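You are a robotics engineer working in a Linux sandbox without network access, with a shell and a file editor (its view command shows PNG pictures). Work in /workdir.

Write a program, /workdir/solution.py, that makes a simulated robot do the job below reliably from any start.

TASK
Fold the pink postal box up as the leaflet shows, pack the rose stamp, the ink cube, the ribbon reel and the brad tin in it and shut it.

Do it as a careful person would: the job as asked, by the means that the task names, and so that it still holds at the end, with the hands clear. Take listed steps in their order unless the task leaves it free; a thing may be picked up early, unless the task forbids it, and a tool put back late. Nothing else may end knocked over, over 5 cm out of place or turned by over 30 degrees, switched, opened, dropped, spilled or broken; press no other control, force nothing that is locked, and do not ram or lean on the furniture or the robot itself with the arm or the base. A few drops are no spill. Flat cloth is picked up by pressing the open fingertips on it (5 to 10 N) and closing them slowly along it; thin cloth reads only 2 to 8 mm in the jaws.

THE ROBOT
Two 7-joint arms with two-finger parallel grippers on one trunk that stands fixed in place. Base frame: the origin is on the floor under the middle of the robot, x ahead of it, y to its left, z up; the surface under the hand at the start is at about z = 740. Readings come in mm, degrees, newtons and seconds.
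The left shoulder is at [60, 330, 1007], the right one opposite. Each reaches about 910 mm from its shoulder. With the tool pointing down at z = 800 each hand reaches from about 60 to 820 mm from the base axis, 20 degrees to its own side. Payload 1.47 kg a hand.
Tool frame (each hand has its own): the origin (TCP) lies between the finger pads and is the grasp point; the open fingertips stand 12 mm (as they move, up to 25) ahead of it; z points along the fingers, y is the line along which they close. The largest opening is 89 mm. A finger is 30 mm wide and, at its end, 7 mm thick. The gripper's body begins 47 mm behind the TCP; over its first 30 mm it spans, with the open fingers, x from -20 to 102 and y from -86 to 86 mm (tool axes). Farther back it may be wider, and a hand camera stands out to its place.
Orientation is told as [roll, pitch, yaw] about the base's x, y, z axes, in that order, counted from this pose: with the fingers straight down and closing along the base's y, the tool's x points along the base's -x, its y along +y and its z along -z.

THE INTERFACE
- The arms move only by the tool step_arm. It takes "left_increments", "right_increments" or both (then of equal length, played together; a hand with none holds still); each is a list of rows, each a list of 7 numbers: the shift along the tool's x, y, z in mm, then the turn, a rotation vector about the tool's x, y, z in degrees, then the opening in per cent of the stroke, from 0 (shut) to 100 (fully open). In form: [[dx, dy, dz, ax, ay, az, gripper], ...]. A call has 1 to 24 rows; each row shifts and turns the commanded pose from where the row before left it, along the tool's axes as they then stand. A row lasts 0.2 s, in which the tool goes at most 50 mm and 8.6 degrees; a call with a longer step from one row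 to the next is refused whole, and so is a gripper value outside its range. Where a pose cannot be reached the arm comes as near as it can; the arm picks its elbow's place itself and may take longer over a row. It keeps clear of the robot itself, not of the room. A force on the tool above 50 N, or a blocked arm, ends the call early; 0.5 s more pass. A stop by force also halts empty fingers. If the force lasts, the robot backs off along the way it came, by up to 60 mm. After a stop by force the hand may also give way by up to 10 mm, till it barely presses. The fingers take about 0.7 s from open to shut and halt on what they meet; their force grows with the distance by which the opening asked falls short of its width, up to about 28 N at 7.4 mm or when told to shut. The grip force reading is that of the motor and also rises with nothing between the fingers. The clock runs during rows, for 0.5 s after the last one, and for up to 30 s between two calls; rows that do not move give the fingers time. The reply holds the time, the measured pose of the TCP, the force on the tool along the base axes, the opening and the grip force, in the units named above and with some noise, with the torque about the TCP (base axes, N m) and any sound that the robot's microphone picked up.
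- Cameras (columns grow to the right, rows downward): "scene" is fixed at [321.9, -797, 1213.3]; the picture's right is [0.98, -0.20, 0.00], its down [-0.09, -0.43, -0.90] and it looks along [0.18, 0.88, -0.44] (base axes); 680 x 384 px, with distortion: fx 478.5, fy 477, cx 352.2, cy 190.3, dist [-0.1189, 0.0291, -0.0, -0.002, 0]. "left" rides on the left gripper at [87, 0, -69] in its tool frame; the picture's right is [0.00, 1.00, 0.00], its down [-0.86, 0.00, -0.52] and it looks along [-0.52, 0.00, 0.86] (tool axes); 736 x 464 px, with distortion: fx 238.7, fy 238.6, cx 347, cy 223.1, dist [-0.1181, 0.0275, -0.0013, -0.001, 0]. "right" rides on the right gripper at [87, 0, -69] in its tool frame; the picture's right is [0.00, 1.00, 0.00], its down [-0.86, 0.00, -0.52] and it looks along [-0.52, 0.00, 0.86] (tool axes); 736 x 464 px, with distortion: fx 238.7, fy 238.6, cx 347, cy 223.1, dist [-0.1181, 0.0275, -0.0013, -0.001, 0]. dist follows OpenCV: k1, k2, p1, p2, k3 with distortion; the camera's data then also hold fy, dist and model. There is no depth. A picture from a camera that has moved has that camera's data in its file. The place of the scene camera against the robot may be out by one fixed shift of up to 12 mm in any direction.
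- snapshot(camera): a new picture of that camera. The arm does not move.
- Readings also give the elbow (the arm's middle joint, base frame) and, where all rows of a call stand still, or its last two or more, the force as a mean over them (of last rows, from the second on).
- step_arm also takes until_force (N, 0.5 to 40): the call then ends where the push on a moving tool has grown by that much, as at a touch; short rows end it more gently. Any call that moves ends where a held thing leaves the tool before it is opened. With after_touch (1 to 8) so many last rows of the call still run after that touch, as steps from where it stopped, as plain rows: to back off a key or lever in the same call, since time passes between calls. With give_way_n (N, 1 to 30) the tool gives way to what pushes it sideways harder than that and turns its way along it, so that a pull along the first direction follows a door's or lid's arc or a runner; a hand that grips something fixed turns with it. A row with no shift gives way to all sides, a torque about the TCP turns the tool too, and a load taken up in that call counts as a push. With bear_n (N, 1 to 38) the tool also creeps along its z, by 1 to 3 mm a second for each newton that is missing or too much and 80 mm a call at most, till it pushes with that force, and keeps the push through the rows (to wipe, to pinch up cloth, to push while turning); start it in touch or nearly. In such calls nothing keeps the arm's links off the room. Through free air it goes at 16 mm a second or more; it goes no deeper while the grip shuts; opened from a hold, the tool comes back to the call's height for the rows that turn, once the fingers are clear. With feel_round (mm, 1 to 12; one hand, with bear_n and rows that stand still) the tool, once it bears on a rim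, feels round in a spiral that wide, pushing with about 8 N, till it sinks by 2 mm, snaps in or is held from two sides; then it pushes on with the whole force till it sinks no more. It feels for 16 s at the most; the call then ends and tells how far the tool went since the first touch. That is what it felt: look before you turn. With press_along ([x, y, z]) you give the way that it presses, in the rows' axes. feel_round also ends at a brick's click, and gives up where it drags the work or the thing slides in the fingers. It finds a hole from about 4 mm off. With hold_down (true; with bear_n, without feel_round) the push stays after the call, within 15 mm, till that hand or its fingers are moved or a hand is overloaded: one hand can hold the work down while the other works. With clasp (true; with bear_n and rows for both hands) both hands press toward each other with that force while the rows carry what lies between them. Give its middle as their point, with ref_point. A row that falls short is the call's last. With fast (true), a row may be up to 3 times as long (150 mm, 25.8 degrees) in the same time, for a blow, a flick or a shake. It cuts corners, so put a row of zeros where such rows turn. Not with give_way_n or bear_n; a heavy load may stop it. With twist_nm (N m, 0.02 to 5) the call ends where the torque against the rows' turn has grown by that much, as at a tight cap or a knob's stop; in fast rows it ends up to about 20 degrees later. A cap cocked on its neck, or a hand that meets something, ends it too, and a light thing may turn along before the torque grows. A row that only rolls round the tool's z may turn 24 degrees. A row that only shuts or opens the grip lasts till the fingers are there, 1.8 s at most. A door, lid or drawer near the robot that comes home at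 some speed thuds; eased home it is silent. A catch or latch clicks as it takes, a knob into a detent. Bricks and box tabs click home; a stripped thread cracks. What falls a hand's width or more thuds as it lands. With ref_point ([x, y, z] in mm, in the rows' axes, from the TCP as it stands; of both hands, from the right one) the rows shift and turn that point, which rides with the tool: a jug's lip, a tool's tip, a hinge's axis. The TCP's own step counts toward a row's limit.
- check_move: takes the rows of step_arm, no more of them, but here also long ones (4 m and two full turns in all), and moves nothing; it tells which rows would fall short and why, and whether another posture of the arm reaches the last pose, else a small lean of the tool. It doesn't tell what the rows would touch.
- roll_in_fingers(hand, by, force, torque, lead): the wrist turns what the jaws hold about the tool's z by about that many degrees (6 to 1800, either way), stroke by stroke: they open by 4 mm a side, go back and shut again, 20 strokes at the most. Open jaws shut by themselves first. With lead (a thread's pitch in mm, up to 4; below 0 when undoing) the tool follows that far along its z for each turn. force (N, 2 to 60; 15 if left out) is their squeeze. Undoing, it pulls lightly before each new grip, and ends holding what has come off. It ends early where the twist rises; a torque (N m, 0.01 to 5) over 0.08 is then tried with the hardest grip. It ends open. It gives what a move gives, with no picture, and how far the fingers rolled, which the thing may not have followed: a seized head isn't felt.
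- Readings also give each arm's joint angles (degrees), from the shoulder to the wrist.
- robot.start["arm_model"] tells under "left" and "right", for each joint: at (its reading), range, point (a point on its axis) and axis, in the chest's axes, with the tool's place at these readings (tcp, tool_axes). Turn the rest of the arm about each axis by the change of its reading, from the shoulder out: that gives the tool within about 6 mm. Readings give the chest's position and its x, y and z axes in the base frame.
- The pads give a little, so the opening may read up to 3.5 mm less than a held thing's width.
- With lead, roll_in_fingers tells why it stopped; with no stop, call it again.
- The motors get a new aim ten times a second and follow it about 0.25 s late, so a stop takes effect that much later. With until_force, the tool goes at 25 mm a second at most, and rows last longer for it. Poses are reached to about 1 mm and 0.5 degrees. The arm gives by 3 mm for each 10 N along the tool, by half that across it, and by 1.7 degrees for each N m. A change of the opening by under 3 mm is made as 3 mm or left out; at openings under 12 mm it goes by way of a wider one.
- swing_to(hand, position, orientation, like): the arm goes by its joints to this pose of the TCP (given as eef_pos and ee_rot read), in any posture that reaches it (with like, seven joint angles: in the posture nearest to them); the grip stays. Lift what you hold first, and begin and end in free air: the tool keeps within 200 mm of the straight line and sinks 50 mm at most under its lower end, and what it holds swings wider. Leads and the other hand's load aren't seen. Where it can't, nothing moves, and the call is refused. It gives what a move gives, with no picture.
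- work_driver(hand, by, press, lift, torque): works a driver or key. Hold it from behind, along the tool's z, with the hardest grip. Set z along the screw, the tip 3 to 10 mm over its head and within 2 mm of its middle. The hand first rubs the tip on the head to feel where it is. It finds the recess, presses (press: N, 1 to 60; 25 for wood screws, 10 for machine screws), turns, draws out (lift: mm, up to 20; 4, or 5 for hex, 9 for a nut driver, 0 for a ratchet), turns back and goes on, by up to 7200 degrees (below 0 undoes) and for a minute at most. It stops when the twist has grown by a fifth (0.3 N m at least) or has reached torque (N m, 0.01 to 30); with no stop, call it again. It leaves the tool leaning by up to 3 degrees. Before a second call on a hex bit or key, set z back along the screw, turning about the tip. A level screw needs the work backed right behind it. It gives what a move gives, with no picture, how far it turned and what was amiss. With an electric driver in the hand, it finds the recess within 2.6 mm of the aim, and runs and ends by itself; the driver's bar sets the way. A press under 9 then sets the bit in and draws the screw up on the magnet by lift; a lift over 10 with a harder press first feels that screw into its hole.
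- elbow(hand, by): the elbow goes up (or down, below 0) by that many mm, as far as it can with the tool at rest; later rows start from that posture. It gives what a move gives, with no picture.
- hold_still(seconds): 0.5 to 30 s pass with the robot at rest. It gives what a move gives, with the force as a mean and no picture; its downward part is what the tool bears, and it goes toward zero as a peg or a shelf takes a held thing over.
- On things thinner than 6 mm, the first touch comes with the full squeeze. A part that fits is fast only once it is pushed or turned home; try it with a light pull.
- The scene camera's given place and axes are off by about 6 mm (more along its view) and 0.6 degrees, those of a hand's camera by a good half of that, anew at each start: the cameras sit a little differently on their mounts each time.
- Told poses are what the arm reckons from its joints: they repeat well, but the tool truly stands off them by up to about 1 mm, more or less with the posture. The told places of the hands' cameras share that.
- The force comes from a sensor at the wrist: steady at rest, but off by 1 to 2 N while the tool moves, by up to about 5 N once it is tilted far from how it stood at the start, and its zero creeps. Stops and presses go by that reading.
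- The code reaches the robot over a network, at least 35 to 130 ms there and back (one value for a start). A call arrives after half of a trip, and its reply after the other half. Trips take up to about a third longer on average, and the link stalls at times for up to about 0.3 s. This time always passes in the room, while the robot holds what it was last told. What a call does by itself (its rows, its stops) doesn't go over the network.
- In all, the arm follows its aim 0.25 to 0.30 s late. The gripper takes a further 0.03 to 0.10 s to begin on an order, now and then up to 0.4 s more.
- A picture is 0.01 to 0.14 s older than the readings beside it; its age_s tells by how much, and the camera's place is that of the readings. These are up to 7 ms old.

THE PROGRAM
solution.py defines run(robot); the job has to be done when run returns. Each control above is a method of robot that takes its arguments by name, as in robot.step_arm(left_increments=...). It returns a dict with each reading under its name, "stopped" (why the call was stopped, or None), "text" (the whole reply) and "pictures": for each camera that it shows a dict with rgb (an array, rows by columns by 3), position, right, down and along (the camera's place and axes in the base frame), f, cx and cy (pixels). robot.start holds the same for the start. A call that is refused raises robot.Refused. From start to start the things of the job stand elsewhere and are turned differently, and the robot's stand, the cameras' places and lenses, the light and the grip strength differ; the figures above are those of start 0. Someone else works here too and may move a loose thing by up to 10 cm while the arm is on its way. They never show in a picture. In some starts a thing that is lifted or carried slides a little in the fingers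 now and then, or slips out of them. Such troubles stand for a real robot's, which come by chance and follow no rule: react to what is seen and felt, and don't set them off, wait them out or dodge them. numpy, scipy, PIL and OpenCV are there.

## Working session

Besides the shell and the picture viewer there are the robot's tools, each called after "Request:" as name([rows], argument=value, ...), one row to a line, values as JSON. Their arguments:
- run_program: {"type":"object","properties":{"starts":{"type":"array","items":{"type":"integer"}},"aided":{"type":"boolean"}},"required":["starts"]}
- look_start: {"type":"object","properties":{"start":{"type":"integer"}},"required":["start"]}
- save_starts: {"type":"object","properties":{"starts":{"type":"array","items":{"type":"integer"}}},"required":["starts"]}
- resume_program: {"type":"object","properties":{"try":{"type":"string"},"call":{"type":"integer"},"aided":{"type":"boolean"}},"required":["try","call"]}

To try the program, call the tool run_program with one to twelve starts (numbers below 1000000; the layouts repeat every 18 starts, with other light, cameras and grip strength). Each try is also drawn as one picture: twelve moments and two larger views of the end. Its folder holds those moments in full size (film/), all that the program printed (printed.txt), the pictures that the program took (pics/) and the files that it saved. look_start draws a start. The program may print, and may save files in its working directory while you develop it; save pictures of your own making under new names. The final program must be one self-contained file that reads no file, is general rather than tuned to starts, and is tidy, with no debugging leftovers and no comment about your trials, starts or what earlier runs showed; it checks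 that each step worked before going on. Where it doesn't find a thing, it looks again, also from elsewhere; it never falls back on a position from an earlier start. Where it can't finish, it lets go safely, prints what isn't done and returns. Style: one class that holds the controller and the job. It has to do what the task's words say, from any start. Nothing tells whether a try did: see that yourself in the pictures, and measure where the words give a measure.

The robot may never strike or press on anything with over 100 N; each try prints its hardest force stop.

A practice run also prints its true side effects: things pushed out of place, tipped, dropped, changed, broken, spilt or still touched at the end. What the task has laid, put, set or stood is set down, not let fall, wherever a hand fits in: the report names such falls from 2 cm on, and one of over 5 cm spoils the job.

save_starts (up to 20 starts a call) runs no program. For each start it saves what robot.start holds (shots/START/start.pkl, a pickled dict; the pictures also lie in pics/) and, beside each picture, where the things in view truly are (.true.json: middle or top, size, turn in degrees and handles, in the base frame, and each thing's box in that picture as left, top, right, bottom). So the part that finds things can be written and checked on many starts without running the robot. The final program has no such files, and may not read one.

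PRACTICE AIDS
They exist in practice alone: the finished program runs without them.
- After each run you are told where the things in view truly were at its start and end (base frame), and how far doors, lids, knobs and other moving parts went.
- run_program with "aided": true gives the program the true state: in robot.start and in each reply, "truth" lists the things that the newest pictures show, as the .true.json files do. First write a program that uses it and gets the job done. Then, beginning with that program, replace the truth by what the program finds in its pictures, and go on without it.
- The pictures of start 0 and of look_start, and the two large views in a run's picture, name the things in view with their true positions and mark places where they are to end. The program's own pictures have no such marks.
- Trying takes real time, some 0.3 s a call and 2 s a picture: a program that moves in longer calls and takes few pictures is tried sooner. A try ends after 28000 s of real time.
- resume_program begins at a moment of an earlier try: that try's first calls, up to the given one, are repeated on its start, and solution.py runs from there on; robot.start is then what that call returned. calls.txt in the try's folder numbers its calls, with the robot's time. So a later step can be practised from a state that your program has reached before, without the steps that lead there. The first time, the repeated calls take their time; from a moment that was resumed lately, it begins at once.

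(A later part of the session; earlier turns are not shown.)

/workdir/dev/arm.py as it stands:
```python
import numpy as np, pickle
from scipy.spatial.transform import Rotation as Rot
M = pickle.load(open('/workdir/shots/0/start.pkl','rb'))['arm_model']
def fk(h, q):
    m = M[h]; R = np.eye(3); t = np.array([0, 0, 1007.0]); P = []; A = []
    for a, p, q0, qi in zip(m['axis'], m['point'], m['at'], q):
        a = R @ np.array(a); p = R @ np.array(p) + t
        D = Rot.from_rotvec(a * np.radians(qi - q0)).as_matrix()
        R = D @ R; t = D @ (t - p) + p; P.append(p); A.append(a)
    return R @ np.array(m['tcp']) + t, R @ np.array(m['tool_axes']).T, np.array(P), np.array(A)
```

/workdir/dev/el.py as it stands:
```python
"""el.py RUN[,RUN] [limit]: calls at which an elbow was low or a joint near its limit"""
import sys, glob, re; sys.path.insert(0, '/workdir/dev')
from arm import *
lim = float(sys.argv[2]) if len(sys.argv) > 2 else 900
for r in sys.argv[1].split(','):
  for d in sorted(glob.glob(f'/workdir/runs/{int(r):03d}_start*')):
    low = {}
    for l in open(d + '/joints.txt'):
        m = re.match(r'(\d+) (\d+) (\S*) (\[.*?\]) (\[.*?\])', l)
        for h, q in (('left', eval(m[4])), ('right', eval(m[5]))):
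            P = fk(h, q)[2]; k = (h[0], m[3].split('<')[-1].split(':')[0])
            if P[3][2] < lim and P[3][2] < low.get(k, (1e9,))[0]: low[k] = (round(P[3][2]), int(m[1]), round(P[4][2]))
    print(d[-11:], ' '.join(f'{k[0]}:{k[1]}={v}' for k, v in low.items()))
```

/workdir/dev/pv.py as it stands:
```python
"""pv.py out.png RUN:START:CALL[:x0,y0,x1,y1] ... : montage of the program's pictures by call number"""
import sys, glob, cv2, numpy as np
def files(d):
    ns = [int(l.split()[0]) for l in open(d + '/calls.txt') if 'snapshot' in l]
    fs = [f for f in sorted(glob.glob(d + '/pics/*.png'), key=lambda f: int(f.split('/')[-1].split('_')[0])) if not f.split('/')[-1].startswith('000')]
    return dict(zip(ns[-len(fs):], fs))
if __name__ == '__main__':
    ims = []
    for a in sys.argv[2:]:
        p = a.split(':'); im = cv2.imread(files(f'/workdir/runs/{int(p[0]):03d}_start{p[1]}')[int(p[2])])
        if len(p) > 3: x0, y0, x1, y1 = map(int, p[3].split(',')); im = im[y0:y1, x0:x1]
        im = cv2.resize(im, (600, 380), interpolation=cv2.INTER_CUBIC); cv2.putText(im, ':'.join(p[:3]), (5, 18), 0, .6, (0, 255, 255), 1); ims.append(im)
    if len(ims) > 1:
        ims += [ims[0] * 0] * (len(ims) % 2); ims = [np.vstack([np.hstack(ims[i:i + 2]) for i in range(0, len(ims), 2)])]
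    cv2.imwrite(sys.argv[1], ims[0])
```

Request:
run_program(starts=[4,7,8,12,13,14,15,16], aided=true)

```text
start 4: the program ran to its end; ended at 638 s after 393 calls; force stops 0; side effects: none; picture: runs/067_start4/film.png
truly, at the start (base frame, mm): pink postal box middle [445.0, 161.0, 741.0], turned 151.0 degrees; rose stamp middle [710.0, 222.0, 750.0], turned 168.0 degrees; pink postal box inside top [444.0, 159.0, 743.0], turned 151.0 degrees; ink cube middle [644.0, 19.0, 750.0], turned 100.0 degrees; ribbon reel middle [652.0, -92.0, 750.0], turned 57.0 degrees; brad tin middle [558.0, -233.0, 750.0], turned 47.0 degrees; pink postal box right side middle [351.0, 212.0, 741.0], turned to -0.0 degrees (shut 90.0, open 0.0); pink postal box left lid wing middle [428.0, -72.0, 741.0], turned to 0.0 degrees (shut 90.0, open 0.0); pink postal box front wall middle [496.0, 255.0, 741.0], turned to -0.0 degrees (shut 90.0, open 0.0); pink postal box back wall middle [393.0, 66.0, 741.0], turned to -0.0 degrees (shut 90.0, open 0.0); pink postal box left side middle [539.0, 109.0, 741.0], turned to -0.0 degrees (shut 90.0, open 0.0); pink postal box wall top middle [510.0, 280.0, 741.0], turned to -0.0 degrees (shut 90.0, open 0.0); pink postal box right front ear middle [402.0, 306.0, 741.0], turned to -0.0 degrees (shut 90.0, open 0.0); pink postal box right back ear middle [300.0, 118.0, 741.0], turned to 0.0 degrees (shut 90.0, open 0.0); pink postal box lid flap middle [298.0, -109.0, 741.0], turned to 0.0 degrees (shut 90.0, open 0.0); pink postal box inner wall middle [524.0, 305.0, 741.0], turned to 0.0 degrees (shut 90.0, open 0.0)
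truly, at the end (base frame, mm): pink postal box wall top middle [428.0, 90.0, 793.0], turned to 89.7 degrees (shut 90.0, open 0.0); pink postal box front wall middle [428.0, 93.0, 767.0], turned to 89.4 degrees (shut 90.0, open 0.0); pink postal box back wall middle [407.0, -70.0, 767.0], turned to 87.6 degrees (shut 90.0, open 0.0); pink postal box inner wall middle [428.0, 86.0, 767.0], turned to 89.5 degrees (shut 90.0, open 0.0); pink postal box lid flap middle [427.0, 81.0, 768.0], turned to 85.9 degrees (shut 90.0, open 0.0); pink postal box lid middle [417.0, 5.0, 791.0], turned to 93.8 degrees (shut 90.0, open 0.0); pink postal box left lid wing middle [494.0, -3.0, 771.0], turned to 89.4 degrees (shut 90.0, open 0.0); pink postal box left side middle [498.0, 1.0, 767.0], turned to 91.3 degrees (shut 90.0, open 0.0); pink postal box right lid wing middle [341.0, 18.0, 771.0], turned to 89.3 degrees (shut 90.0, open 0.0); pink postal box right side middle [337.0, 22.0, 767.0], turned to 91.3 degrees (shut 90.0, open 0.0); feed table middle [454.0, 430.0, 765.0], turned -90.0 degrees; bridge plate middle [554.0, 460.0, 755.0], turned -90.0 degrees; crank middle [349.0, 465.0, 750.0], turned 0.0 degrees; postal box leaflet middle [817.0, -61.0, 873.0], turned -89.0 degrees; feed table middle [454.0, 560.0, 765.0], turned -90.0 degrees
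truly, parts that move: pink postal box right side turns from 90 (shut) to 0 (open) degrees: -0 at the start, -0 to 158.4 on the way, 91.3 at the end; pink postal box left lid wing turns from 90 (shut) to 0 (open) degrees: 0 at the start, 0 to 152.9 on the way, 89.4 at the end; pink postal box front wall turns from 90 (shut) to 0 (open) degrees: -0 at the start, -0.2 to 90.6 on the way, 89.4 at the end; pink postal box back wall turns from 90 (shut) to 0 (open) degrees: -0 at the start, -1.5 to 90.5 on the way, 87.6 at the end; pink postal box left side turns from 90 (shut) to 0 (open) degrees: -0 at the start, -0 to 159.7 on the way, 91.3 at the end; pink postal box wall top turns from 90 (shut) to 0 (open) degrees: -0 at the start, -0 to 94.7 on the way, 89.7 at the end; pink postal box right front ear turns from 90 (shut) to 0 (open) degrees: -0 at the start, -70.4 to 159.6 on the way, 89.6 at the end; pink postal box right back ear turns from 90 (shut) to 0 (open) degrees: 0 at the start, -70.4 to 157 on the way, 89.5 at the end
The box is folded, packed and shut.
end 393 calls 637 s fw89 wt90 iw90 bw88 lid94 fl86 N91 Nw89 Nbe90 Nfe90 F91 Fw89 Fbe90 Ffe90

start 7: the program ran to its end; ended at 696 s after 440 calls; force stops 0; side effects: none; picture: runs/067_start7/film.png
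truly, at the start (base frame, mm): pink postal box middle [455.0, -61.0, 741.0], turned 173.0 degrees; rose stamp middle [624.0, 265.0, 750.0], turned -88.0 degrees; pink postal box inside top [455.0, -63.0, 743.0], turned 173.0 degrees; ink cube middle [641.0, -43.0, 750.0], turned 121.0 degrees; ribbon reel middle [600.0, -285.0, 750.0], turned -162.0 degrees; brad tin middle [622.0, -149.0, 750.0], turned 172.0 degrees; pink postal box inner wall middle [477.0, 102.0, 741.0], turned to -0.0 degrees (shut 90.0, open 0.0); pink postal box wall top middle [473.0, 74.0, 741.0], turned to -0.0 degrees (shut 90.0, open 0.0); pink postal box front wall middle [469.0, 45.0, 741.0], turned to -0.0 degrees (shut 90.0, open 0.0); pink postal box left lid wing middle [523.0, -285.0, 741.0], turned to 0.0 degrees (shut 90.0, open 0.0); pink postal box right front ear middle [363.0, 59.0, 741.0], turned to -0.0 degrees (shut 90.0, open 0.0); pink postal box left back ear middle [547.0, -181.0, 741.0], turned to 0.0 degrees (shut 90.0, open 0.0); pink postal box left front ear middle [575.0, 31.0, 741.0], turned to -0.0 degrees (shut 90.0, open 0.0); pink postal box lid middle [428.0, -269.0, 741.0], turned to 0.0 degrees (shut 90.0, open 0.0); pink postal box back wall middle [441.0, -168.0, 741.0], turned to -0.0 degrees (shut 90.0, open 0.0); pink postal box right side middle [349.0, -47.0, 741.0], turned to -0.0 degrees (shut 90.0, open 0.0)
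truly, at the end (base frame, mm): pink postal box middle [414.0, 12.0, 741.0], turned -178.0 degrees; pink postal box wall top middle [412.0, 91.0, 793.0], turned to 90.1 degrees (shut 90.0, open 0.0); pink postal box front wall middle [411.0, 94.0, 767.0], turned to 89.4 degrees (shut 90.0, open 0.0); pink postal box lid flap middle [412.0, 83.0, 770.0], turned to 86.6 degrees (shut 90.0, open 0.0); pink postal box back wall middle [417.0, -70.0, 767.0], turned to 87.6 degrees (shut 90.0, open 0.0); pink postal box inner wall middle [412.0, 87.0, 767.0], turned to 89.1 degrees (shut 90.0, open 0.0); pink postal box lid middle [414.0, 5.0, 792.0], turned to 93.2 degrees (shut 90.0, open 0.0); pink postal box left lid wing middle [492.0, 11.0, 772.0], turned to 89.2 degrees (shut 90.0, open 0.0); pink postal box left side middle [495.0, 15.0, 767.0], turned to 91.3 degrees (shut 90.0, open 0.0); pink postal box right lid wing middle [337.0, 6.0, 772.0], turned to 89.4 degrees (shut 90.0, open 0.0); pink postal box right side middle [333.0, 10.0, 767.0], turned to 91.3 degrees (shut 90.0, open 0.0); feed table middle [454.0, 430.0, 765.0], turned -90.0 degrees; crank middle [349.0, 465.0, 750.0], turned 0.0 degrees; bridge plate middle [554.0, 460.0, 755.0], turned -90.0 degrees; postal box leaflet middle [819.0, -75.0, 873.0], turned -91.0 degrees; feed table middle [454.0, 560.0, 765.0], turned -90.0 degrees
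truly, parts that move: pink postal box inner wall turns from 90 (shut) to 0 (open) degrees: -0 at the start, -0 to 139.1 on the way, 89.1 at the end; pink postal box wall top turns from 90 (shut) to 0 (open) degrees: -0 at the start, -0 to 95 on the way, 90.1 at the end; pink postal box front wall turns from 90 (shut) to 0 (open) degrees: -0 at the start, -0.2 to 90.6 on the way, 89.4 at the end; pink postal box left lid wing turns from 90 (shut) to 0 (open) degrees: 0 at the start, 0 to 152.3 on the way, 89.2 at the end; pink postal box right front ear turns from 90 (shut) to 0 (open) degrees: -0 at the start, -72.7 to 157.1 on the way, 89.6 at the end; pink postal box left back ear turns from 90 (shut) to 0 (open) degrees: 0 at the start, -75.1 to 156.4 on the way, 89.5 at the end; pink postal box left front ear turns from 90 (shut) to 0 (open) degrees: -0 at the start, -75.1 to 158.4 on the way, 89.6 at the end; pink postal box lid turns from 90 (shut) to 0 (open) degrees: 0 at the start, -2.5 to 93.2 on the way, 93.2 at the end
fold the far side wall [70-121] ['no', 'ok']
The box is folded, packed and shut.
end 440 calls 696 s fw89 wt90 iw89 bw88 lid93 fl87 N91 Nw89 Nbe90 Nfe90 F91 Fw89 Fbe90 Ffe90

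start 8: the program ran to its end; ended at 602 s after 393 calls; force stops 0; side effects: none; picture: runs/067_start8/film.png
truly, at the start (base frame, mm): pink postal box middle [407.0, 77.0, 741.0], turned -162.0 degrees; rose stamp middle [565.0, 226.0, 750.0], turned -55.0 degrees; pink postal box inside top [407.0, 75.0, 743.0], turned -162.0 degrees; ink cube middle [624.0, 56.0, 750.0], turned 77.0 degrees; ribbon reel middle [647.0, -196.0, 750.0], turned 86.0 degrees; brad tin middle [637.0, -276.0, 750.0], turned -112.0 degrees; pink postal box front wall middle [374.0, 179.0, 741.0], turned to -0.0 degrees (shut 90.0, open 0.0); pink postal box left front ear middle [476.0, 212.0, 741.0], turned to -0.0 degrees (shut 90.0, open 0.0); pink postal box wall top middle [365.0, 207.0, 741.0], turned to -0.0 degrees (shut 90.0, open 0.0); pink postal box inner wall middle [356.0, 234.0, 741.0], turned to -0.0 degrees (shut 90.0, open 0.0); pink postal box left side middle [509.0, 110.0, 741.0], turned to -0.0 degrees (shut 90.0, open 0.0); pink postal box lid middle [470.0, -122.0, 741.0], turned to 0.0 degrees (shut 90.0, open 0.0); pink postal box right lid wing middle [379.0, -155.0, 741.0], turned to 0.0 degrees (shut 90.0, open 0.0); pink postal box lid flap middle [500.0, -215.0, 741.0], turned to 0.0 degrees (shut 90.0, open 0.0); pink postal box right front ear middle [272.0, 147.0, 741.0], turned to -0.0 degrees (shut 90.0, open 0.0); pink postal box back wall middle [439.0, -25.0, 741.0], turned to -0.0 degrees (shut 90.0, open 0.0)
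truly, at the end (base frame, mm): pink postal box middle [417.0, 7.0, 741.0], turned 178.0 degrees; pink postal box wall top middle [419.0, 85.0, 793.0], turned to 90.2 degrees (shut 90.0, open 0.0); pink postal box front wall middle [419.0, 89.0, 767.0], turned to 89.5 degrees (shut 90.0, open 0.0); pink postal box back wall middle [414.0, -76.0, 767.0], turned to 87.5 degrees (shut 90.0, open 0.0); pink postal box lid flap middle [419.0, 77.0, 770.0], turned to 86.6 degrees (shut 90.0, open 0.0); pink postal box inner wall middle [419.0, 81.0, 767.0], turned to 89.0 degrees (shut 90.0, open 0.0); pink postal box lid middle [416.0, 0.0, 792.0], turned to 93.1 degrees (shut 90.0, open 0.0); pink postal box left lid wing middle [494.0, 0.0, 772.0], turned to 88.9 degrees (shut 90.0, open 0.0); pink postal box left side middle [497.0, 4.0, 767.0], turned to 91.4 degrees (shut 90.0, open 0.0); pink postal box right side middle [336.0, 9.0, 767.0], turned to 91.3 degrees (shut 90.0, open 0.0); feed table middle [454.0, 430.0, 765.0], turned -90.0 degrees; crank middle [349.0, 465.0, 750.0], turned 0.0 degrees; bridge plate middle [554.0, 460.0, 755.0], turned -90.0 degrees; postal box leaflet middle [802.0, 18.0, 873.0], turned -87.0 degrees; feed table middle [454.0, 560.0, 765.0], turned -90.0 degrees
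truly, parts that move: pink postal box front wall turns from 90 (shut) to 0 (open) degrees: -0 at the start, -0.2 to 90.6 on the way, 89.5 at the end; pink postal box left front ear turns from 90 (shut) to 0 (open) degrees: -0 at the start, -74.7 to 156.8 on the way, 89.6 at the end; pink postal box wall top turns from 90 (shut) to 0 (open) degrees: -0 at the start, -0 to 94.4 on the way, 90.2 at the end; pink postal box inner wall turns from 90 (shut) to 0 (open) degrees: -0 at the start, -0 to 139.2 on the way, 89 at the end; pink postal box left side turns from 90 (shut) to 0 (open) degrees: -0 at the start, -0 to 159.8 on the way, 91.4 at the end; pink postal box lid turns from 90 (shut) to 0 (open) degrees: 0 at the start, -2.9 to 93.1 on the way, 93.1 at the end; pink postal box right lid wing turns from 90 (shut) to 0 (open) degrees: 0 at the start, 0 to 153.3 on the way, 89.3 at the end; pink postal box lid flap turns from 90 (shut) to 0 (open) degrees: 0 at the start, -48.2 to 113.7 on the way, 86.6 at the end
The box is folded, packed and shut.
end 393 calls 602 s fw90 wt90 iw89 bw88 lid93 fl87 N91 Nw89 Nbe90 Nfe90 F91 Fw89 Fbe90 Ffe90

start 12: the program ran to its end; ended at 587 s after 391 calls; force stops 0; side effects: none; picture: runs/067_start12/film.png
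truly, at the start (base frame, mm): pink postal box middle [409.0, -51.0, 741.0], turned -178.0 degrees; rose stamp middle [629.0, 90.0, 750.0], turned 20.0 degrees; pink postal box inside top [409.0, -53.0, 743.0], turned -178.0 degrees; ink cube middle [644.0, 155.0, 750.0], turned 17.0 degrees; ribbon reel middle [630.0, -99.0, 750.0], turned 58.0 degrees; brad tin middle [632.0, -298.0, 750.0], turned 8.0 degrees; pink postal box inner wall middle [404.0, 113.0, 741.0], turned to -0.0 degrees (shut 90.0, open 0.0); pink postal box wall top middle [405.0, 85.0, 741.0], turned to -0.0 degrees (shut 90.0, open 0.0); pink postal box front wall middle [405.0, 56.0, 741.0], turned to -0.0 degrees (shut 90.0, open 0.0); pink postal box left front ear middle [512.0, 59.0, 741.0], turned to -0.0 degrees (shut 90.0, open 0.0); feed table middle [454.0, 330.0, 765.0], turned -90.0 degrees; pink postal box right front ear middle [298.0, 53.0, 741.0], turned to -0.0 degrees (shut 90.0, open 0.0); pink postal box lid middle [415.0, -261.0, 741.0], turned to 0.0 degrees (shut 90.0, open 0.0); pink postal box right lid wing middle [318.0, -267.0, 741.0], turned to 0.0 degrees (shut 90.0, open 0.0); pink postal box back wall middle [412.0, -159.0, 741.0], turned to -0.0 degrees (shut 90.0, open 0.0); crank middle [349.0, 365.0, 750.0], turned 0.0 degrees
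truly, at the end (base frame, mm): pink postal box middle [417.0, 10.0, 741.0], turned 178.0 degrees; pink postal box wall top middle [420.0, 89.0, 793.0], turned to 89.7 degrees (shut 90.0, open 0.0); pink postal box front wall middle [420.0, 92.0, 767.0], turned to 89.4 degrees (shut 90.0, open 0.0); pink postal box back wall middle [415.0, -73.0, 767.0], turned to 87.5 degrees (shut 90.0, open 0.0); pink postal box lid flap middle [419.0, 80.0, 770.0], turned to 86.7 degrees (shut 90.0, open 0.0); pink postal box inner wall middle [420.0, 85.0, 767.0], turned to 89.5 degrees (shut 90.0, open 0.0); pink postal box lid middle [417.0, 3.0, 792.0], turned to 93.0 degrees (shut 90.0, open 0.0); pink postal box left lid wing middle [494.0, 4.0, 772.0], turned to 89.6 degrees (shut 90.0, open 0.0); pink postal box left side middle [498.0, 8.0, 767.0], turned to 91.3 degrees (shut 90.0, open 0.0); feed table middle [454.0, 330.0, 765.0], turned -90.0 degrees; pink postal box right lid wing middle [340.0, 8.0, 772.0], turned to 89.3 degrees (shut 90.0, open 0.0); pink postal box right side middle [337.0, 12.0, 767.0], turned to 91.3 degrees (shut 90.0, open 0.0); crank middle [349.0, 365.0, 750.0], turned 0.0 degrees; bridge plate middle [554.0, 360.0, 755.0], turned -90.0 degrees; feed table middle [454.0, 460.0, 765.0], turned -90.0 degrees; postal box leaflet middle [802.0, -62.0, 873.0], turned -87.0 degrees
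truly, parts that move: pink postal box inner wall turns from 90 (shut) to 0 (open) degrees: -0 at the start, -0 to 138.6 on the way, 89.5 at the end; pink postal box wall top turns from 90 (shut) to 0 (open) degrees: -0 at the start, -0 to 94.5 on the way, 89.7 at the end; pink postal box front wall turns from 90 (shut) to 0 (open) degrees: -0 at the start, -0.2 to 90.6 on the way, 89.4 at the end; pink postal box left front ear turns from 90 (shut) to 0 (open) degrees: -0 at the start, -75.2 to 156 on the way, 89.6 at the end; pink postal box right front ear turns from 90 (shut) to 0 (open) degrees: -0 at the start, -70.1 to 157.1 on the way, 89.6 at the end; pink postal box lid turns from 90 (shut) to 0 (open) degrees: 0 at the start, -2.7 to 93 on the way, 93 at the end; pink postal box right lid wing turns from 90 (shut) to 0 (open) degrees: 0 at the start, 0 to 152.5 on the way, 89.3 at the end; pink postal box back wall turns from 90 (shut) to 0 (open) degrees: -0 at the start, -1.6 to 90.5 on the way, 87.5 at the end
The box is folded, packed and shut.
end 391 calls 586 s fw89 wt90 iw90 bw88 lid93 fl87 N91 Nw89 Nbe90 Nfe90 F91 Fw90 Fbe90 Ffe90

start 13: the program ran to its end; ended at 681 s after 434 calls; force stops 0; side effects: none; picture: runs/067_start13/film.png
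truly, at the start (base frame, mm): pink postal box middle [378.0, 16.0, 741.0], turned 165.0 degrees; rose stamp middle [567.0, 213.0, 750.0], turned -48.0 degrees; pink postal box inside top [378.0, 14.0, 743.0], turned 165.0 degrees; ink cube middle [574.0, -80.0, 750.0], turned -49.0 degrees; ribbon reel middle [499.0, -181.0, 750.0], turned 108.0 degrees; brad tin middle [517.0, -307.0, 750.0], turned 70.0 degrees; pink postal box left lid wing middle [415.0, -215.0, 741.0], turned to 0.0 degrees (shut 90.0, open 0.0); pink postal box lid flap middle [297.0, -280.0, 741.0], turned to 0.0 degrees (shut 90.0, open 0.0); pink postal box left back ear middle [453.0, -116.0, 741.0], turned to 0.0 degrees (shut 90.0, open 0.0); pink postal box front wall middle [407.0, 119.0, 741.0], turned to -0.0 degrees (shut 90.0, open 0.0); pink postal box wall top middle [415.0, 147.0, 741.0], turned to -0.0 degrees (shut 90.0, open 0.0); pink postal box inner wall middle [422.0, 174.0, 741.0], turned to -0.0 degrees (shut 90.0, open 0.0); pink postal box left front ear middle [510.0, 91.0, 741.0], turned to -0.0 degrees (shut 90.0, open 0.0); pink postal box lid middle [323.0, -186.0, 741.0], turned to 0.0 degrees (shut 90.0, open 0.0); pink postal box left side middle [482.0, -13.0, 741.0], turned to -0.0 degrees (shut 90.0, open 0.0); pink postal box right front ear middle [304.0, 148.0, 741.0], turned to -0.0 degrees (shut 90.0, open 0.0)
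truly, at the end (base frame, mm): pink postal box middle [410.0, 27.0, 741.0], turned 179.0 degrees; pink postal box wall top middle [411.0, 105.0, 793.0], turned to 89.7 degrees (shut 90.0, open 0.0); pink postal box front wall middle [412.0, 109.0, 767.0], turned to 89.4 degrees (shut 90.0, open 0.0); pink postal box lid flap middle [411.0, 97.0, 770.0], turned to 86.8 degrees (shut 90.0, open 0.0); pink postal box back wall middle [408.0, -56.0, 767.0], turned to 87.5 degrees (shut 90.0, open 0.0); pink postal box inner wall middle [411.0, 101.0, 767.0], turned to 89.5 degrees (shut 90.0, open 0.0); pink postal box lid middle [410.0, 20.0, 792.0], turned to 92.9 degrees (shut 90.0, open 0.0); pink postal box left lid wing middle [487.0, 21.0, 772.0], turned to 89.2 degrees (shut 90.0, open 0.0); pink postal box left side middle [491.0, 25.0, 767.0], turned to 91.3 degrees (shut 90.0, open 0.0); pink postal box right side middle [329.0, 29.0, 767.0], turned to 91.3 degrees (shut 90.0, open 0.0); feed table middle [404.0, 380.0, 765.0], turned -90.0 degrees; bridge plate middle [504.0, 410.0, 755.0], turned -90.0 degrees; crank middle [299.0, 415.0, 750.0], turned 0.0 degrees; postal box leaflet middle [779.0, -90.0, 873.0], turned -88.0 degrees; feed table middle [404.0, 510.0, 765.0], turned -90.0 degrees; thumb nut middle [289.0, 550.0, 747.0], turned -90.0 degrees
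truly, parts that move: pink postal box left lid wing turns from 90 (shut) to 0 (open) degrees: 0 at the start, -0.2 to 152.7 on the way, 89.2 at the end; pink postal box lid flap turns from 90 (shut) to 0 (open) degrees: 0 at the start, -47.1 to 113.9 on the way, 86.8 at the end; pink postal box left back ear turns from 90 (shut) to 0 (open) degrees: 0 at the start, -75.2 to 156 on the way, 89.5 at the end; pink postal box front wall turns from 90 (shut) to 0 (open) degrees: -0 at the start, -0.2 to 90.6 on the way, 89.4 at the end; pink postal box wall top turns from 90 (shut) to 0 (open) degrees: -0 at the start, -0 to 94.8 on the way, 89.7 at the end; pink postal box inner wall turns from 90 (shut) to 0 (open) degrees: -0 at the start, -0 to 140 on the way, 89.5 at the end; pink postal box left front ear turns from 90 (shut) to 0 (open) degrees: -0 at the start, -75.2 to 154.8 on the way, 89.6 at the end; pink postal box lid turns from 90 (shut) to 0 (open) degrees: 0 at the start, -4 to 92.9 on the way, 92.9 at the end
The box is folded, packed and shut.
end 434 calls 681 s fw89 wt90 iw90 bw88 lid93 fl87 N91 Nw89 Nbe90 Nfe90 F91 Fw89 Fbe90 Ffe90

start 14: the program ran to its end; ended at 622 s after 420 calls; force stops 0; side effects: none; picture: runs/067_start14/film.png
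truly, at the start (base frame, mm): pink postal box middle [409.0, -170.0, 741.0], turned 174.0 degrees; rose stamp middle [608.0, 122.0, 750.0], turned -33.0 degrees; pink postal box inside top [409.0, -171.0, 743.0], turned 174.0 degrees; ink cube middle [568.0, 57.0, 750.0], turned 0.0 degrees; ribbon reel middle [586.0, -186.0, 750.0], turned -23.0 degrees; brad tin middle [593.0, -383.0, 750.0], turned 88.0 degrees; pink postal box back wall middle [398.0, -276.0, 741.0], turned to -0.0 degrees (shut 90.0, open 0.0); pink postal box right back ear middle [292.0, -265.0, 741.0], turned to 0.0 degrees (shut 90.0, open 0.0); pink postal box left back ear middle [505.0, -286.0, 741.0], turned to 0.0 degrees (shut 90.0, open 0.0); pink postal box right side middle [302.0, -159.0, 741.0], turned to -0.0 degrees (shut 90.0, open 0.0); pink postal box lid middle [389.0, -378.0, 741.0], turned to 0.0 degrees (shut 90.0, open 0.0); pink postal box left side middle [515.0, -180.0, 741.0], turned to -0.0 degrees (shut 90.0, open 0.0); pink postal box inner wall middle [425.0, -6.0, 741.0], turned to 0.0 degrees (shut 90.0, open 0.0); pink postal box right lid wing middle [292.0, -372.0, 741.0], turned to 0.0 degrees (shut 90.0, open 0.0); pink postal box left lid wing middle [485.0, -390.0, 741.0], turned to 0.0 degrees (shut 90.0, open 0.0); pink postal box wall top middle [422.0, -34.0, 741.0], turned to -0.0 degrees (shut 90.0, open 0.0)
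truly, at the end (base frame, mm): pink postal box middle [419.0, 12.0, 741.0], turned 178.0 degrees; pink postal box wall top middle [422.0, 91.0, 793.0], turned to 89.9 degrees (shut 90.0, open 0.0); pink postal box front wall middle [422.0, 94.0, 767.0], turned to 89.4 degrees (shut 90.0, open 0.0); pink postal box lid flap middle [422.0, 82.0, 772.0], turned to 87.2 degrees (shut 90.0, open 0.0); pink postal box back wall middle [415.0, -71.0, 767.0], turned to 87.5 degrees (shut 90.0, open 0.0); pink postal box inner wall middle [422.0, 87.0, 767.0], turned to 89.3 degrees (shut 90.0, open 0.0); pink postal box lid middle [418.0, 5.0, 793.0], turned to 92.4 degrees (shut 90.0, open 0.0); pink postal box left lid wing middle [496.0, 5.0, 773.0], turned to 88.9 degrees (shut 90.0, open 0.0); pink postal box left side middle [499.0, 9.0, 767.0], turned to 91.4 degrees (shut 90.0, open 0.0); feed table middle [404.0, 330.0, 765.0], turned -90.0 degrees; pink postal box right side middle [338.0, 16.0, 767.0], turned to 91.3 degrees (shut 90.0, open 0.0); bridge plate middle [504.0, 360.0, 755.0], turned -90.0 degrees; crank middle [299.0, 365.0, 750.0], turned 0.0 degrees; postal box leaflet middle [749.0, -160.0, 873.0], turned -92.0 degrees; feed table middle [404.0, 460.0, 765.0], turned -90.0 degrees; thumb nut middle [289.0, 500.0, 747.0], turned -90.0 degrees
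truly, parts that move: pink postal box back wall turns from 90 (shut) to 0 (open) degrees: -0 at the start, -1.2 to 90.5 on the way, 87.5 at the end; pink postal box right back ear turns from 90 (shut) to 0 (open) degrees: 0 at the start, -70.1 to 156.1 on the way, 89.5 at the end; pink postal box left back ear turns from 90 (shut) to 0 (open) degrees: 0 at the start, -74.4 to 155.5 on the way, 89.5 at the end; pink postal box right side turns from 90 (shut) to 0 (open) degrees: -0 at the start, -0 to 158.4 on the way, 91.3 at the end; pink postal box lid turns from 90 (shut) to 0 (open) degrees: 0 at the start, -3.1 to 92.4 on the way, 92.4 at the end; pink postal box left side turns from 90 (shut) to 0 (open) degrees: -0 at the start, -0 to 159.7 on the way, 91.4 at the end; pink postal box inner wall turns from 90 (shut) to 0 (open) degrees: 0 at the start, 0 to 138.8 on the way, 89.3 at the end; pink postal box right lid wing turns from 90 (shut) to 0 (open) degrees: 0 at the start, 0 to 153.1 on the way, 89.4 at the end
The box is folded, packed and shut.
end 420 calls 622 s fw89 wt90 iw89 bw88 lid92 fl87 N91 Nw89 Nbe90 Nfe90 F91 Fw89 Fbe90 Ffe90

start 15: the program ran to its end; ended at 656 s after 414 calls; force stops 0; side effects: none; picture: runs/067_start15/film.png
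truly, at the start (base frame, mm): pink postal box middle [400.0, 9.0, 741.0], turned -178.0 degrees; rose stamp middle [636.0, -147.0, 750.0], turned -5.0 degrees; pink postal box inside top [400.0, 7.0, 743.0], turned -178.0 degrees; ink cube middle [584.0, 6.0, 750.0], turned 98.0 degrees; ribbon reel middle [597.0, -264.0, 750.0], turned 55.0 degrees; brad tin middle [643.0, -401.0, 750.0], turned -150.0 degrees; pink postal box left front ear middle [503.0, 121.0, 741.0], turned to -0.0 degrees (shut 90.0, open 0.0); pink postal box left side middle [507.0, 14.0, 741.0], turned to -0.0 degrees (shut 90.0, open 0.0); pink postal box front wall middle [396.0, 116.0, 741.0], turned to -0.0 degrees (shut 90.0, open 0.0); pink postal box wall top middle [394.0, 145.0, 741.0], turned to -0.0 degrees (shut 90.0, open 0.0); pink postal box inner wall middle [393.0, 174.0, 741.0], turned to -0.0 degrees (shut 90.0, open 0.0); pink postal box lid flap middle [414.0, -297.0, 741.0], turned to 0.0 degrees (shut 90.0, open 0.0); pink postal box left back ear middle [512.0, -93.0, 741.0], turned to 0.0 degrees (shut 90.0, open 0.0); pink postal box right front ear middle [289.0, 112.0, 741.0], turned to -0.0 degrees (shut 90.0, open 0.0); pink postal box back wall middle [405.0, -98.0, 741.0], turned to -0.0 degrees (shut 90.0, open 0.0); pink postal box right side middle [293.0, 5.0, 741.0], turned to -0.0 degrees (shut 90.0, open 0.0)
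truly, at the end (base frame, mm): pink postal box wall top middle [422.0, 91.0, 793.0], turned to 90.2 degrees (shut 90.0, open 0.0); pink postal box front wall middle [422.0, 94.0, 767.0], turned to 89.4 degrees (shut 90.0, open 0.0); pink postal box lid flap middle [421.0, 83.0, 771.0], turned to 86.9 degrees (shut 90.0, open 0.0); pink postal box back wall middle [416.0, -70.0, 767.0], turned to 87.5 degrees (shut 90.0, open 0.0); pink postal box inner wall middle [422.0, 87.0, 767.0], turned to 89.0 degrees (shut 90.0, open 0.0); pink postal box lid middle [419.0, 5.0, 792.0], turned to 92.8 degrees (shut 90.0, open 0.0); pink postal box left lid wing middle [496.0, 6.0, 772.0], turned to 88.8 degrees (shut 90.0, open 0.0); pink postal box left side middle [500.0, 9.0, 767.0], turned to 91.3 degrees (shut 90.0, open 0.0); pink postal box right side middle [338.0, 16.0, 767.0], turned to 91.3 degrees (shut 90.0, open 0.0); feed table middle [454.0, 380.0, 765.0], turned -90.0 degrees; crank middle [349.0, 415.0, 750.0], turned 0.0 degrees; bridge plate middle [554.0, 410.0, 755.0], turned -90.0 degrees; feed table middle [454.0, 510.0, 765.0], turned -90.0 degrees; postal box leaflet middle [808.0, -63.0, 873.0], turned -90.0 degrees; thumb nut middle [339.0, 550.0, 747.0], turned -90.0 degrees
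truly, parts that move: pink postal box left front ear turns from 90 (shut) to 0 (open) degrees: -0 at the start, -74.5 to 158.5 on the way, 89.6 at the end; pink postal box left side turns from 90 (shut) to 0 (open) degrees: -0 at the start, -0 to 159.8 on the way, 91.3 at the end; pink postal box front wall turns from 90 (shut) to 0 (open) degrees: -0 at the start, -0.2 to 90.6 on the way, 89.4 at the end; pink postal box wall top turns from 90 (shut) to 0 (open) degrees: -0 at the start, -0 to 94.9 on the way, 90.2 at the end; pink postal box inner wall turns from 90 (shut) to 0 (open) degrees: -0 at the start, -0 to 138.5 on the way, 89 at the end; pink postal box lid flap turns from 90 (shut) to 0 (open) degrees: 0 at the start, -47.3 to 113.6 on the way, 86.9 at the end; pink postal box left back ear turns from 90 (shut) to 0 (open) degrees: 0 at the start, -74.5 to 154.7 on the way, 89.5 at the end; pink postal box right front ear turns from 90 (shut) to 0 (open) degrees: -0 at the start, -68.2 to 157.3 on the way, 89.6 at the end
The box is folded, packed and shut.
end 414 calls 656 s fw89 wt90 iw89 bw88 lid93 fl87 N91 Nw89 Nbe90 Nfe90 F91 Fw89 Fbe90 Ffe90

start 16: the program ran to its end; ended at 618 s after 405 calls; force stops 0; side effects: none; picture: runs/067_start16/film.png
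truly, at the start (base frame, mm): pink postal box middle [466.0, -192.0, 741.0], turned -157.0 degrees; rose stamp middle [656.0, 136.0, 750.0], turned 93.0 degrees; pink postal box inside top [467.0, -194.0, 743.0], turned -157.0 degrees; ink cube middle [639.0, -13.0, 750.0], turned 67.0 degrees; ribbon reel middle [631.0, -81.0, 750.0], turned -80.0 degrees; brad tin middle [651.0, -287.0, 750.0], turned -55.0 degrees; pink postal box back wall middle [509.0, -291.0, 741.0], turned to -0.0 degrees (shut 90.0, open 0.0); pink postal box right back ear middle [410.0, -333.0, 741.0], turned to 0.0 degrees (shut 90.0, open 0.0); pink postal box right side middle [368.0, -235.0, 741.0], turned to -0.0 degrees (shut 90.0, open 0.0); pink postal box lid middle [549.0, -384.0, 741.0], turned to 0.0 degrees (shut 90.0, open 0.0); pink postal box right lid wing middle [462.0, -426.0, 741.0], turned to 0.0 degrees (shut 90.0, open 0.0); pink postal box left back ear middle [607.0, -248.0, 741.0], turned to 0.0 degrees (shut 90.0, open 0.0); pink postal box left side middle [564.0, -150.0, 741.0], turned to -0.0 degrees (shut 90.0, open 0.0); pink postal box front wall middle [423.0, -94.0, 741.0], turned to -0.0 degrees (shut 90.0, open 0.0); pink postal box right front ear middle [325.0, -136.0, 741.0], turned to -0.0 degrees (shut 90.0, open 0.0); pink postal box left lid wing middle [639.0, -349.0, 741.0], turned to 0.0 degrees (shut 90.0, open 0.0)
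truly, at the end (base frame, mm): pink postal box middle [417.0, 12.0, 741.0], turned 179.0 degrees; pink postal box wall top middle [418.0, 90.0, 793.0], turned to 89.8 degrees (shut 90.0, open 0.0); pink postal box front wall middle [419.0, 93.0, 767.0], turned to 89.4 degrees (shut 90.0, open 0.0); pink postal box lid flap middle [418.0, 82.0, 772.0], turned to 87.2 degrees (shut 90.0, open 0.0); pink postal box inner wall middle [418.0, 86.0, 767.0], turned to 89.4 degrees (shut 90.0, open 0.0); pink postal box back wall middle [415.0, -71.0, 767.0], turned to 87.5 degrees (shut 90.0, open 0.0); pink postal box lid middle [417.0, 4.0, 792.0], turned to 92.5 degrees (shut 90.0, open 0.0); pink postal box left lid wing middle [494.0, 6.0, 773.0], turned to 88.7 degrees (shut 90.0, open 0.0); pink postal box left side middle [498.0, 10.0, 767.0], turned to 91.3 degrees (shut 90.0, open 0.0); feed table middle [454.0, 330.0, 765.0], turned -90.0 degrees; pink postal box right lid wing middle [339.0, 9.0, 773.0], turned to 89.1 degrees (shut 90.0, open 0.0); pink postal box right side middle [336.0, 13.0, 767.0], turned to 91.3 degrees (shut 90.0, open 0.0); crank middle [349.0, 365.0, 750.0], turned 0.0 degrees; bridge plate middle [554.0, 360.0, 755.0], turned -90.0 degrees; feed table middle [454.0, 460.0, 765.0], turned -90.0 degrees; thumb nut middle [339.0, 500.0, 747.0], turned -90.0 degrees
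truly, parts that move: pink postal box back wall turns from 90 (shut) to 0 (open) degrees: -0 at the start, -1.1 to 90.5 on the way, 87.5 at the end; pink postal box right back ear turns from 90 (shut) to 0 (open) degrees: 0 at the start, -69.1 to 156.8 on the way, 89.5 at the end; pink postal box right side turns from 90 (shut) to 0 (open) degrees: -0 at the start, -0 to 158 on the way, 91.3 at the end; pink postal box lid turns from 90 (shut) to 0 (open) degrees: 0 at the start, -4 to 92.5 on the way, 92.5 at the end; pink postal box right lid wing turns from 90 (shut) to 0 (open) degrees: 0 at the start, -0.1 to 152.4 on the way, 89.1 at the end; pink postal box left back ear turns from 90 (shut) to 0 (open) degrees: 0 at the start, -74.6 to 154.2 on the way, 89.5 at the end; pink postal box left side turns from 90 (shut) to 0 (open) degrees: -0 at the start, -0 to 159.8 on the way, 91.3 at the end; pink postal box front wall turns from 90 (shut) to 0 (open) degrees: -0 at the start, -0.1 to 90.6 on the way, 89.4 at the end
The box is folded, packed and shut.
end 405 calls 618 s fw89 wt90 iw89 bw88 lid92 fl87 N91 Nw89 Nbe90 Nfe90 F91 Fw89 Fbe90 Ffe90
```

```bash
cd /workdir; python3 dev/el.py 67 1060; python3 dev/tt.py 67 lim=3 2>&1 | tail -32
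```

```text
067_start12 
067_start13 
067_start14 r:fold_wing=(1035, 263, 998)
067_start15 
067_start16 
/067_start4 
/067_start7 
/067_start8 
193 mean [ 0.01 -0.23  0.08] sd [0.66 0.64 0.32] max [1.95 2.12 0.91] min cover 0.79
F -1.3±3.1 F* 0.1±2.0 Fw -0.2±0.6 N 0.1±0.8 N* 0.3±0.7 Nw 2.0±2.7 bw -0.9±0.7 bw* 0.1±0.4 ear+ -0.2±3.3 ear+* 0.8±2.4 ear- -0.3±1.4 ear-* 9.2±6.2 fl -0.3±1.5 fl* -0.3±1.4 fw* 0.3±0.5 iw 4.7±1.5 iw* 0.7±0.8 lid -3.5±2.8 lid* -0.3±2.3 wt -2.0±1.3 wt* -1.6±0.7
67:12 51 fold_side [-0.8  0.3 -0.4] 0.96 Nfe-24(+14) 
67:12 103 fold_side [-1.  -0.4  0.6] 0.95 Fbe-26(+14) 
67:12 139 fold_ear [-0.5  0.5  0.6] 0.94 F86(-6) 
67:12 148 fold_ear [-0.5  0.9  0.7] 0.93 F86(-6) 
67:12 152 roll_front [-0.5 -0.4  0.7] 0.96 F86(-6) 
67:12 204 roll_front [-0.8  0.6  0. ] 0.97 F75(-16) 
67:13 52 fold_side [ 0.1  0.6 -0.2] 0.95 Nbe-25(+13) 
67:13 140 fold_side [-0.5 -0.3  0.3] 0.94 Fbe-28(+12) 
67:13 401 shut [-0.2 -1.6 -0.3] 0.92 lid-7(-6) 
67:13 434 shut [-1.  -0.  -0.2] 0.93 lid88(-5) 
67:14 53 fold_side [ 0.7  0.3 -0.5] 0.96 Nfe-24(+14) 
67:14 139 fold_side [-0.3  0.4 -0.1] 0.93 Fbe-24(+16) Ffe-24(+16) 
67:14 389 shut [ 0.  -1.1 -0.9] 0.92 lid-9(-8) Nw97(+7) 
67:14 401 shut [ 0.5 -0.2  0.5] 0.92 Nw97(+7) 
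67:15 381 shut [ 0.3 -1.1 -0.7] 0.92 Nw96(+6) 
67:15 393 shut [-0.3 -0.5 -0.4] 0.94 Nw96(+6) 
67:16 123 fold_side [-1.2 -0.5  0.1] 0.94 Fbe-26(+14) 
67:16 159 fold_ear [-1.1  1.1  0.2] 0.92 F84(-8) 
67:16 168 fold_ear [-0.6  1.3  0.3] 0.92 F85(-7) 
67:16 174 roll_front [-0.6 -0.   0.2] 0.94 F85(-7) 
67:16 217 roll_front [-0.9 -0.4  0.5] 0.95 iw95(+8) 
67:4 52 fold_side [-0.4  0.9  0.3] 0.95 Nbe-25(+13) 
67:4 104 fold_side [-0.9 -0.5  0.1] 0.94 Ffe-24(+16) 
67:4 362 shut [ 0.6 -0.6 -0.7] 0.92 lid-6(-5) 
67:7 51 fold_side [ 0.9  1.  -0.2] 0.96 Nfe-24(+15) 
67:7 121 fold_side [ 0.4 -1.   0.3] 0.94 Fbe-25(+15) Ffe-24(+16) 
67:7 130 fold_ear [ 0.9 -0.7  0.2] 0.97 F89(+6) 
67:7 241 roll_front [0.2 0.2 0.3] 0.98 iw91(+5) 
67:7 440 shut [0.7 0.6 0. ] 0.93 lid88(-5) 
```

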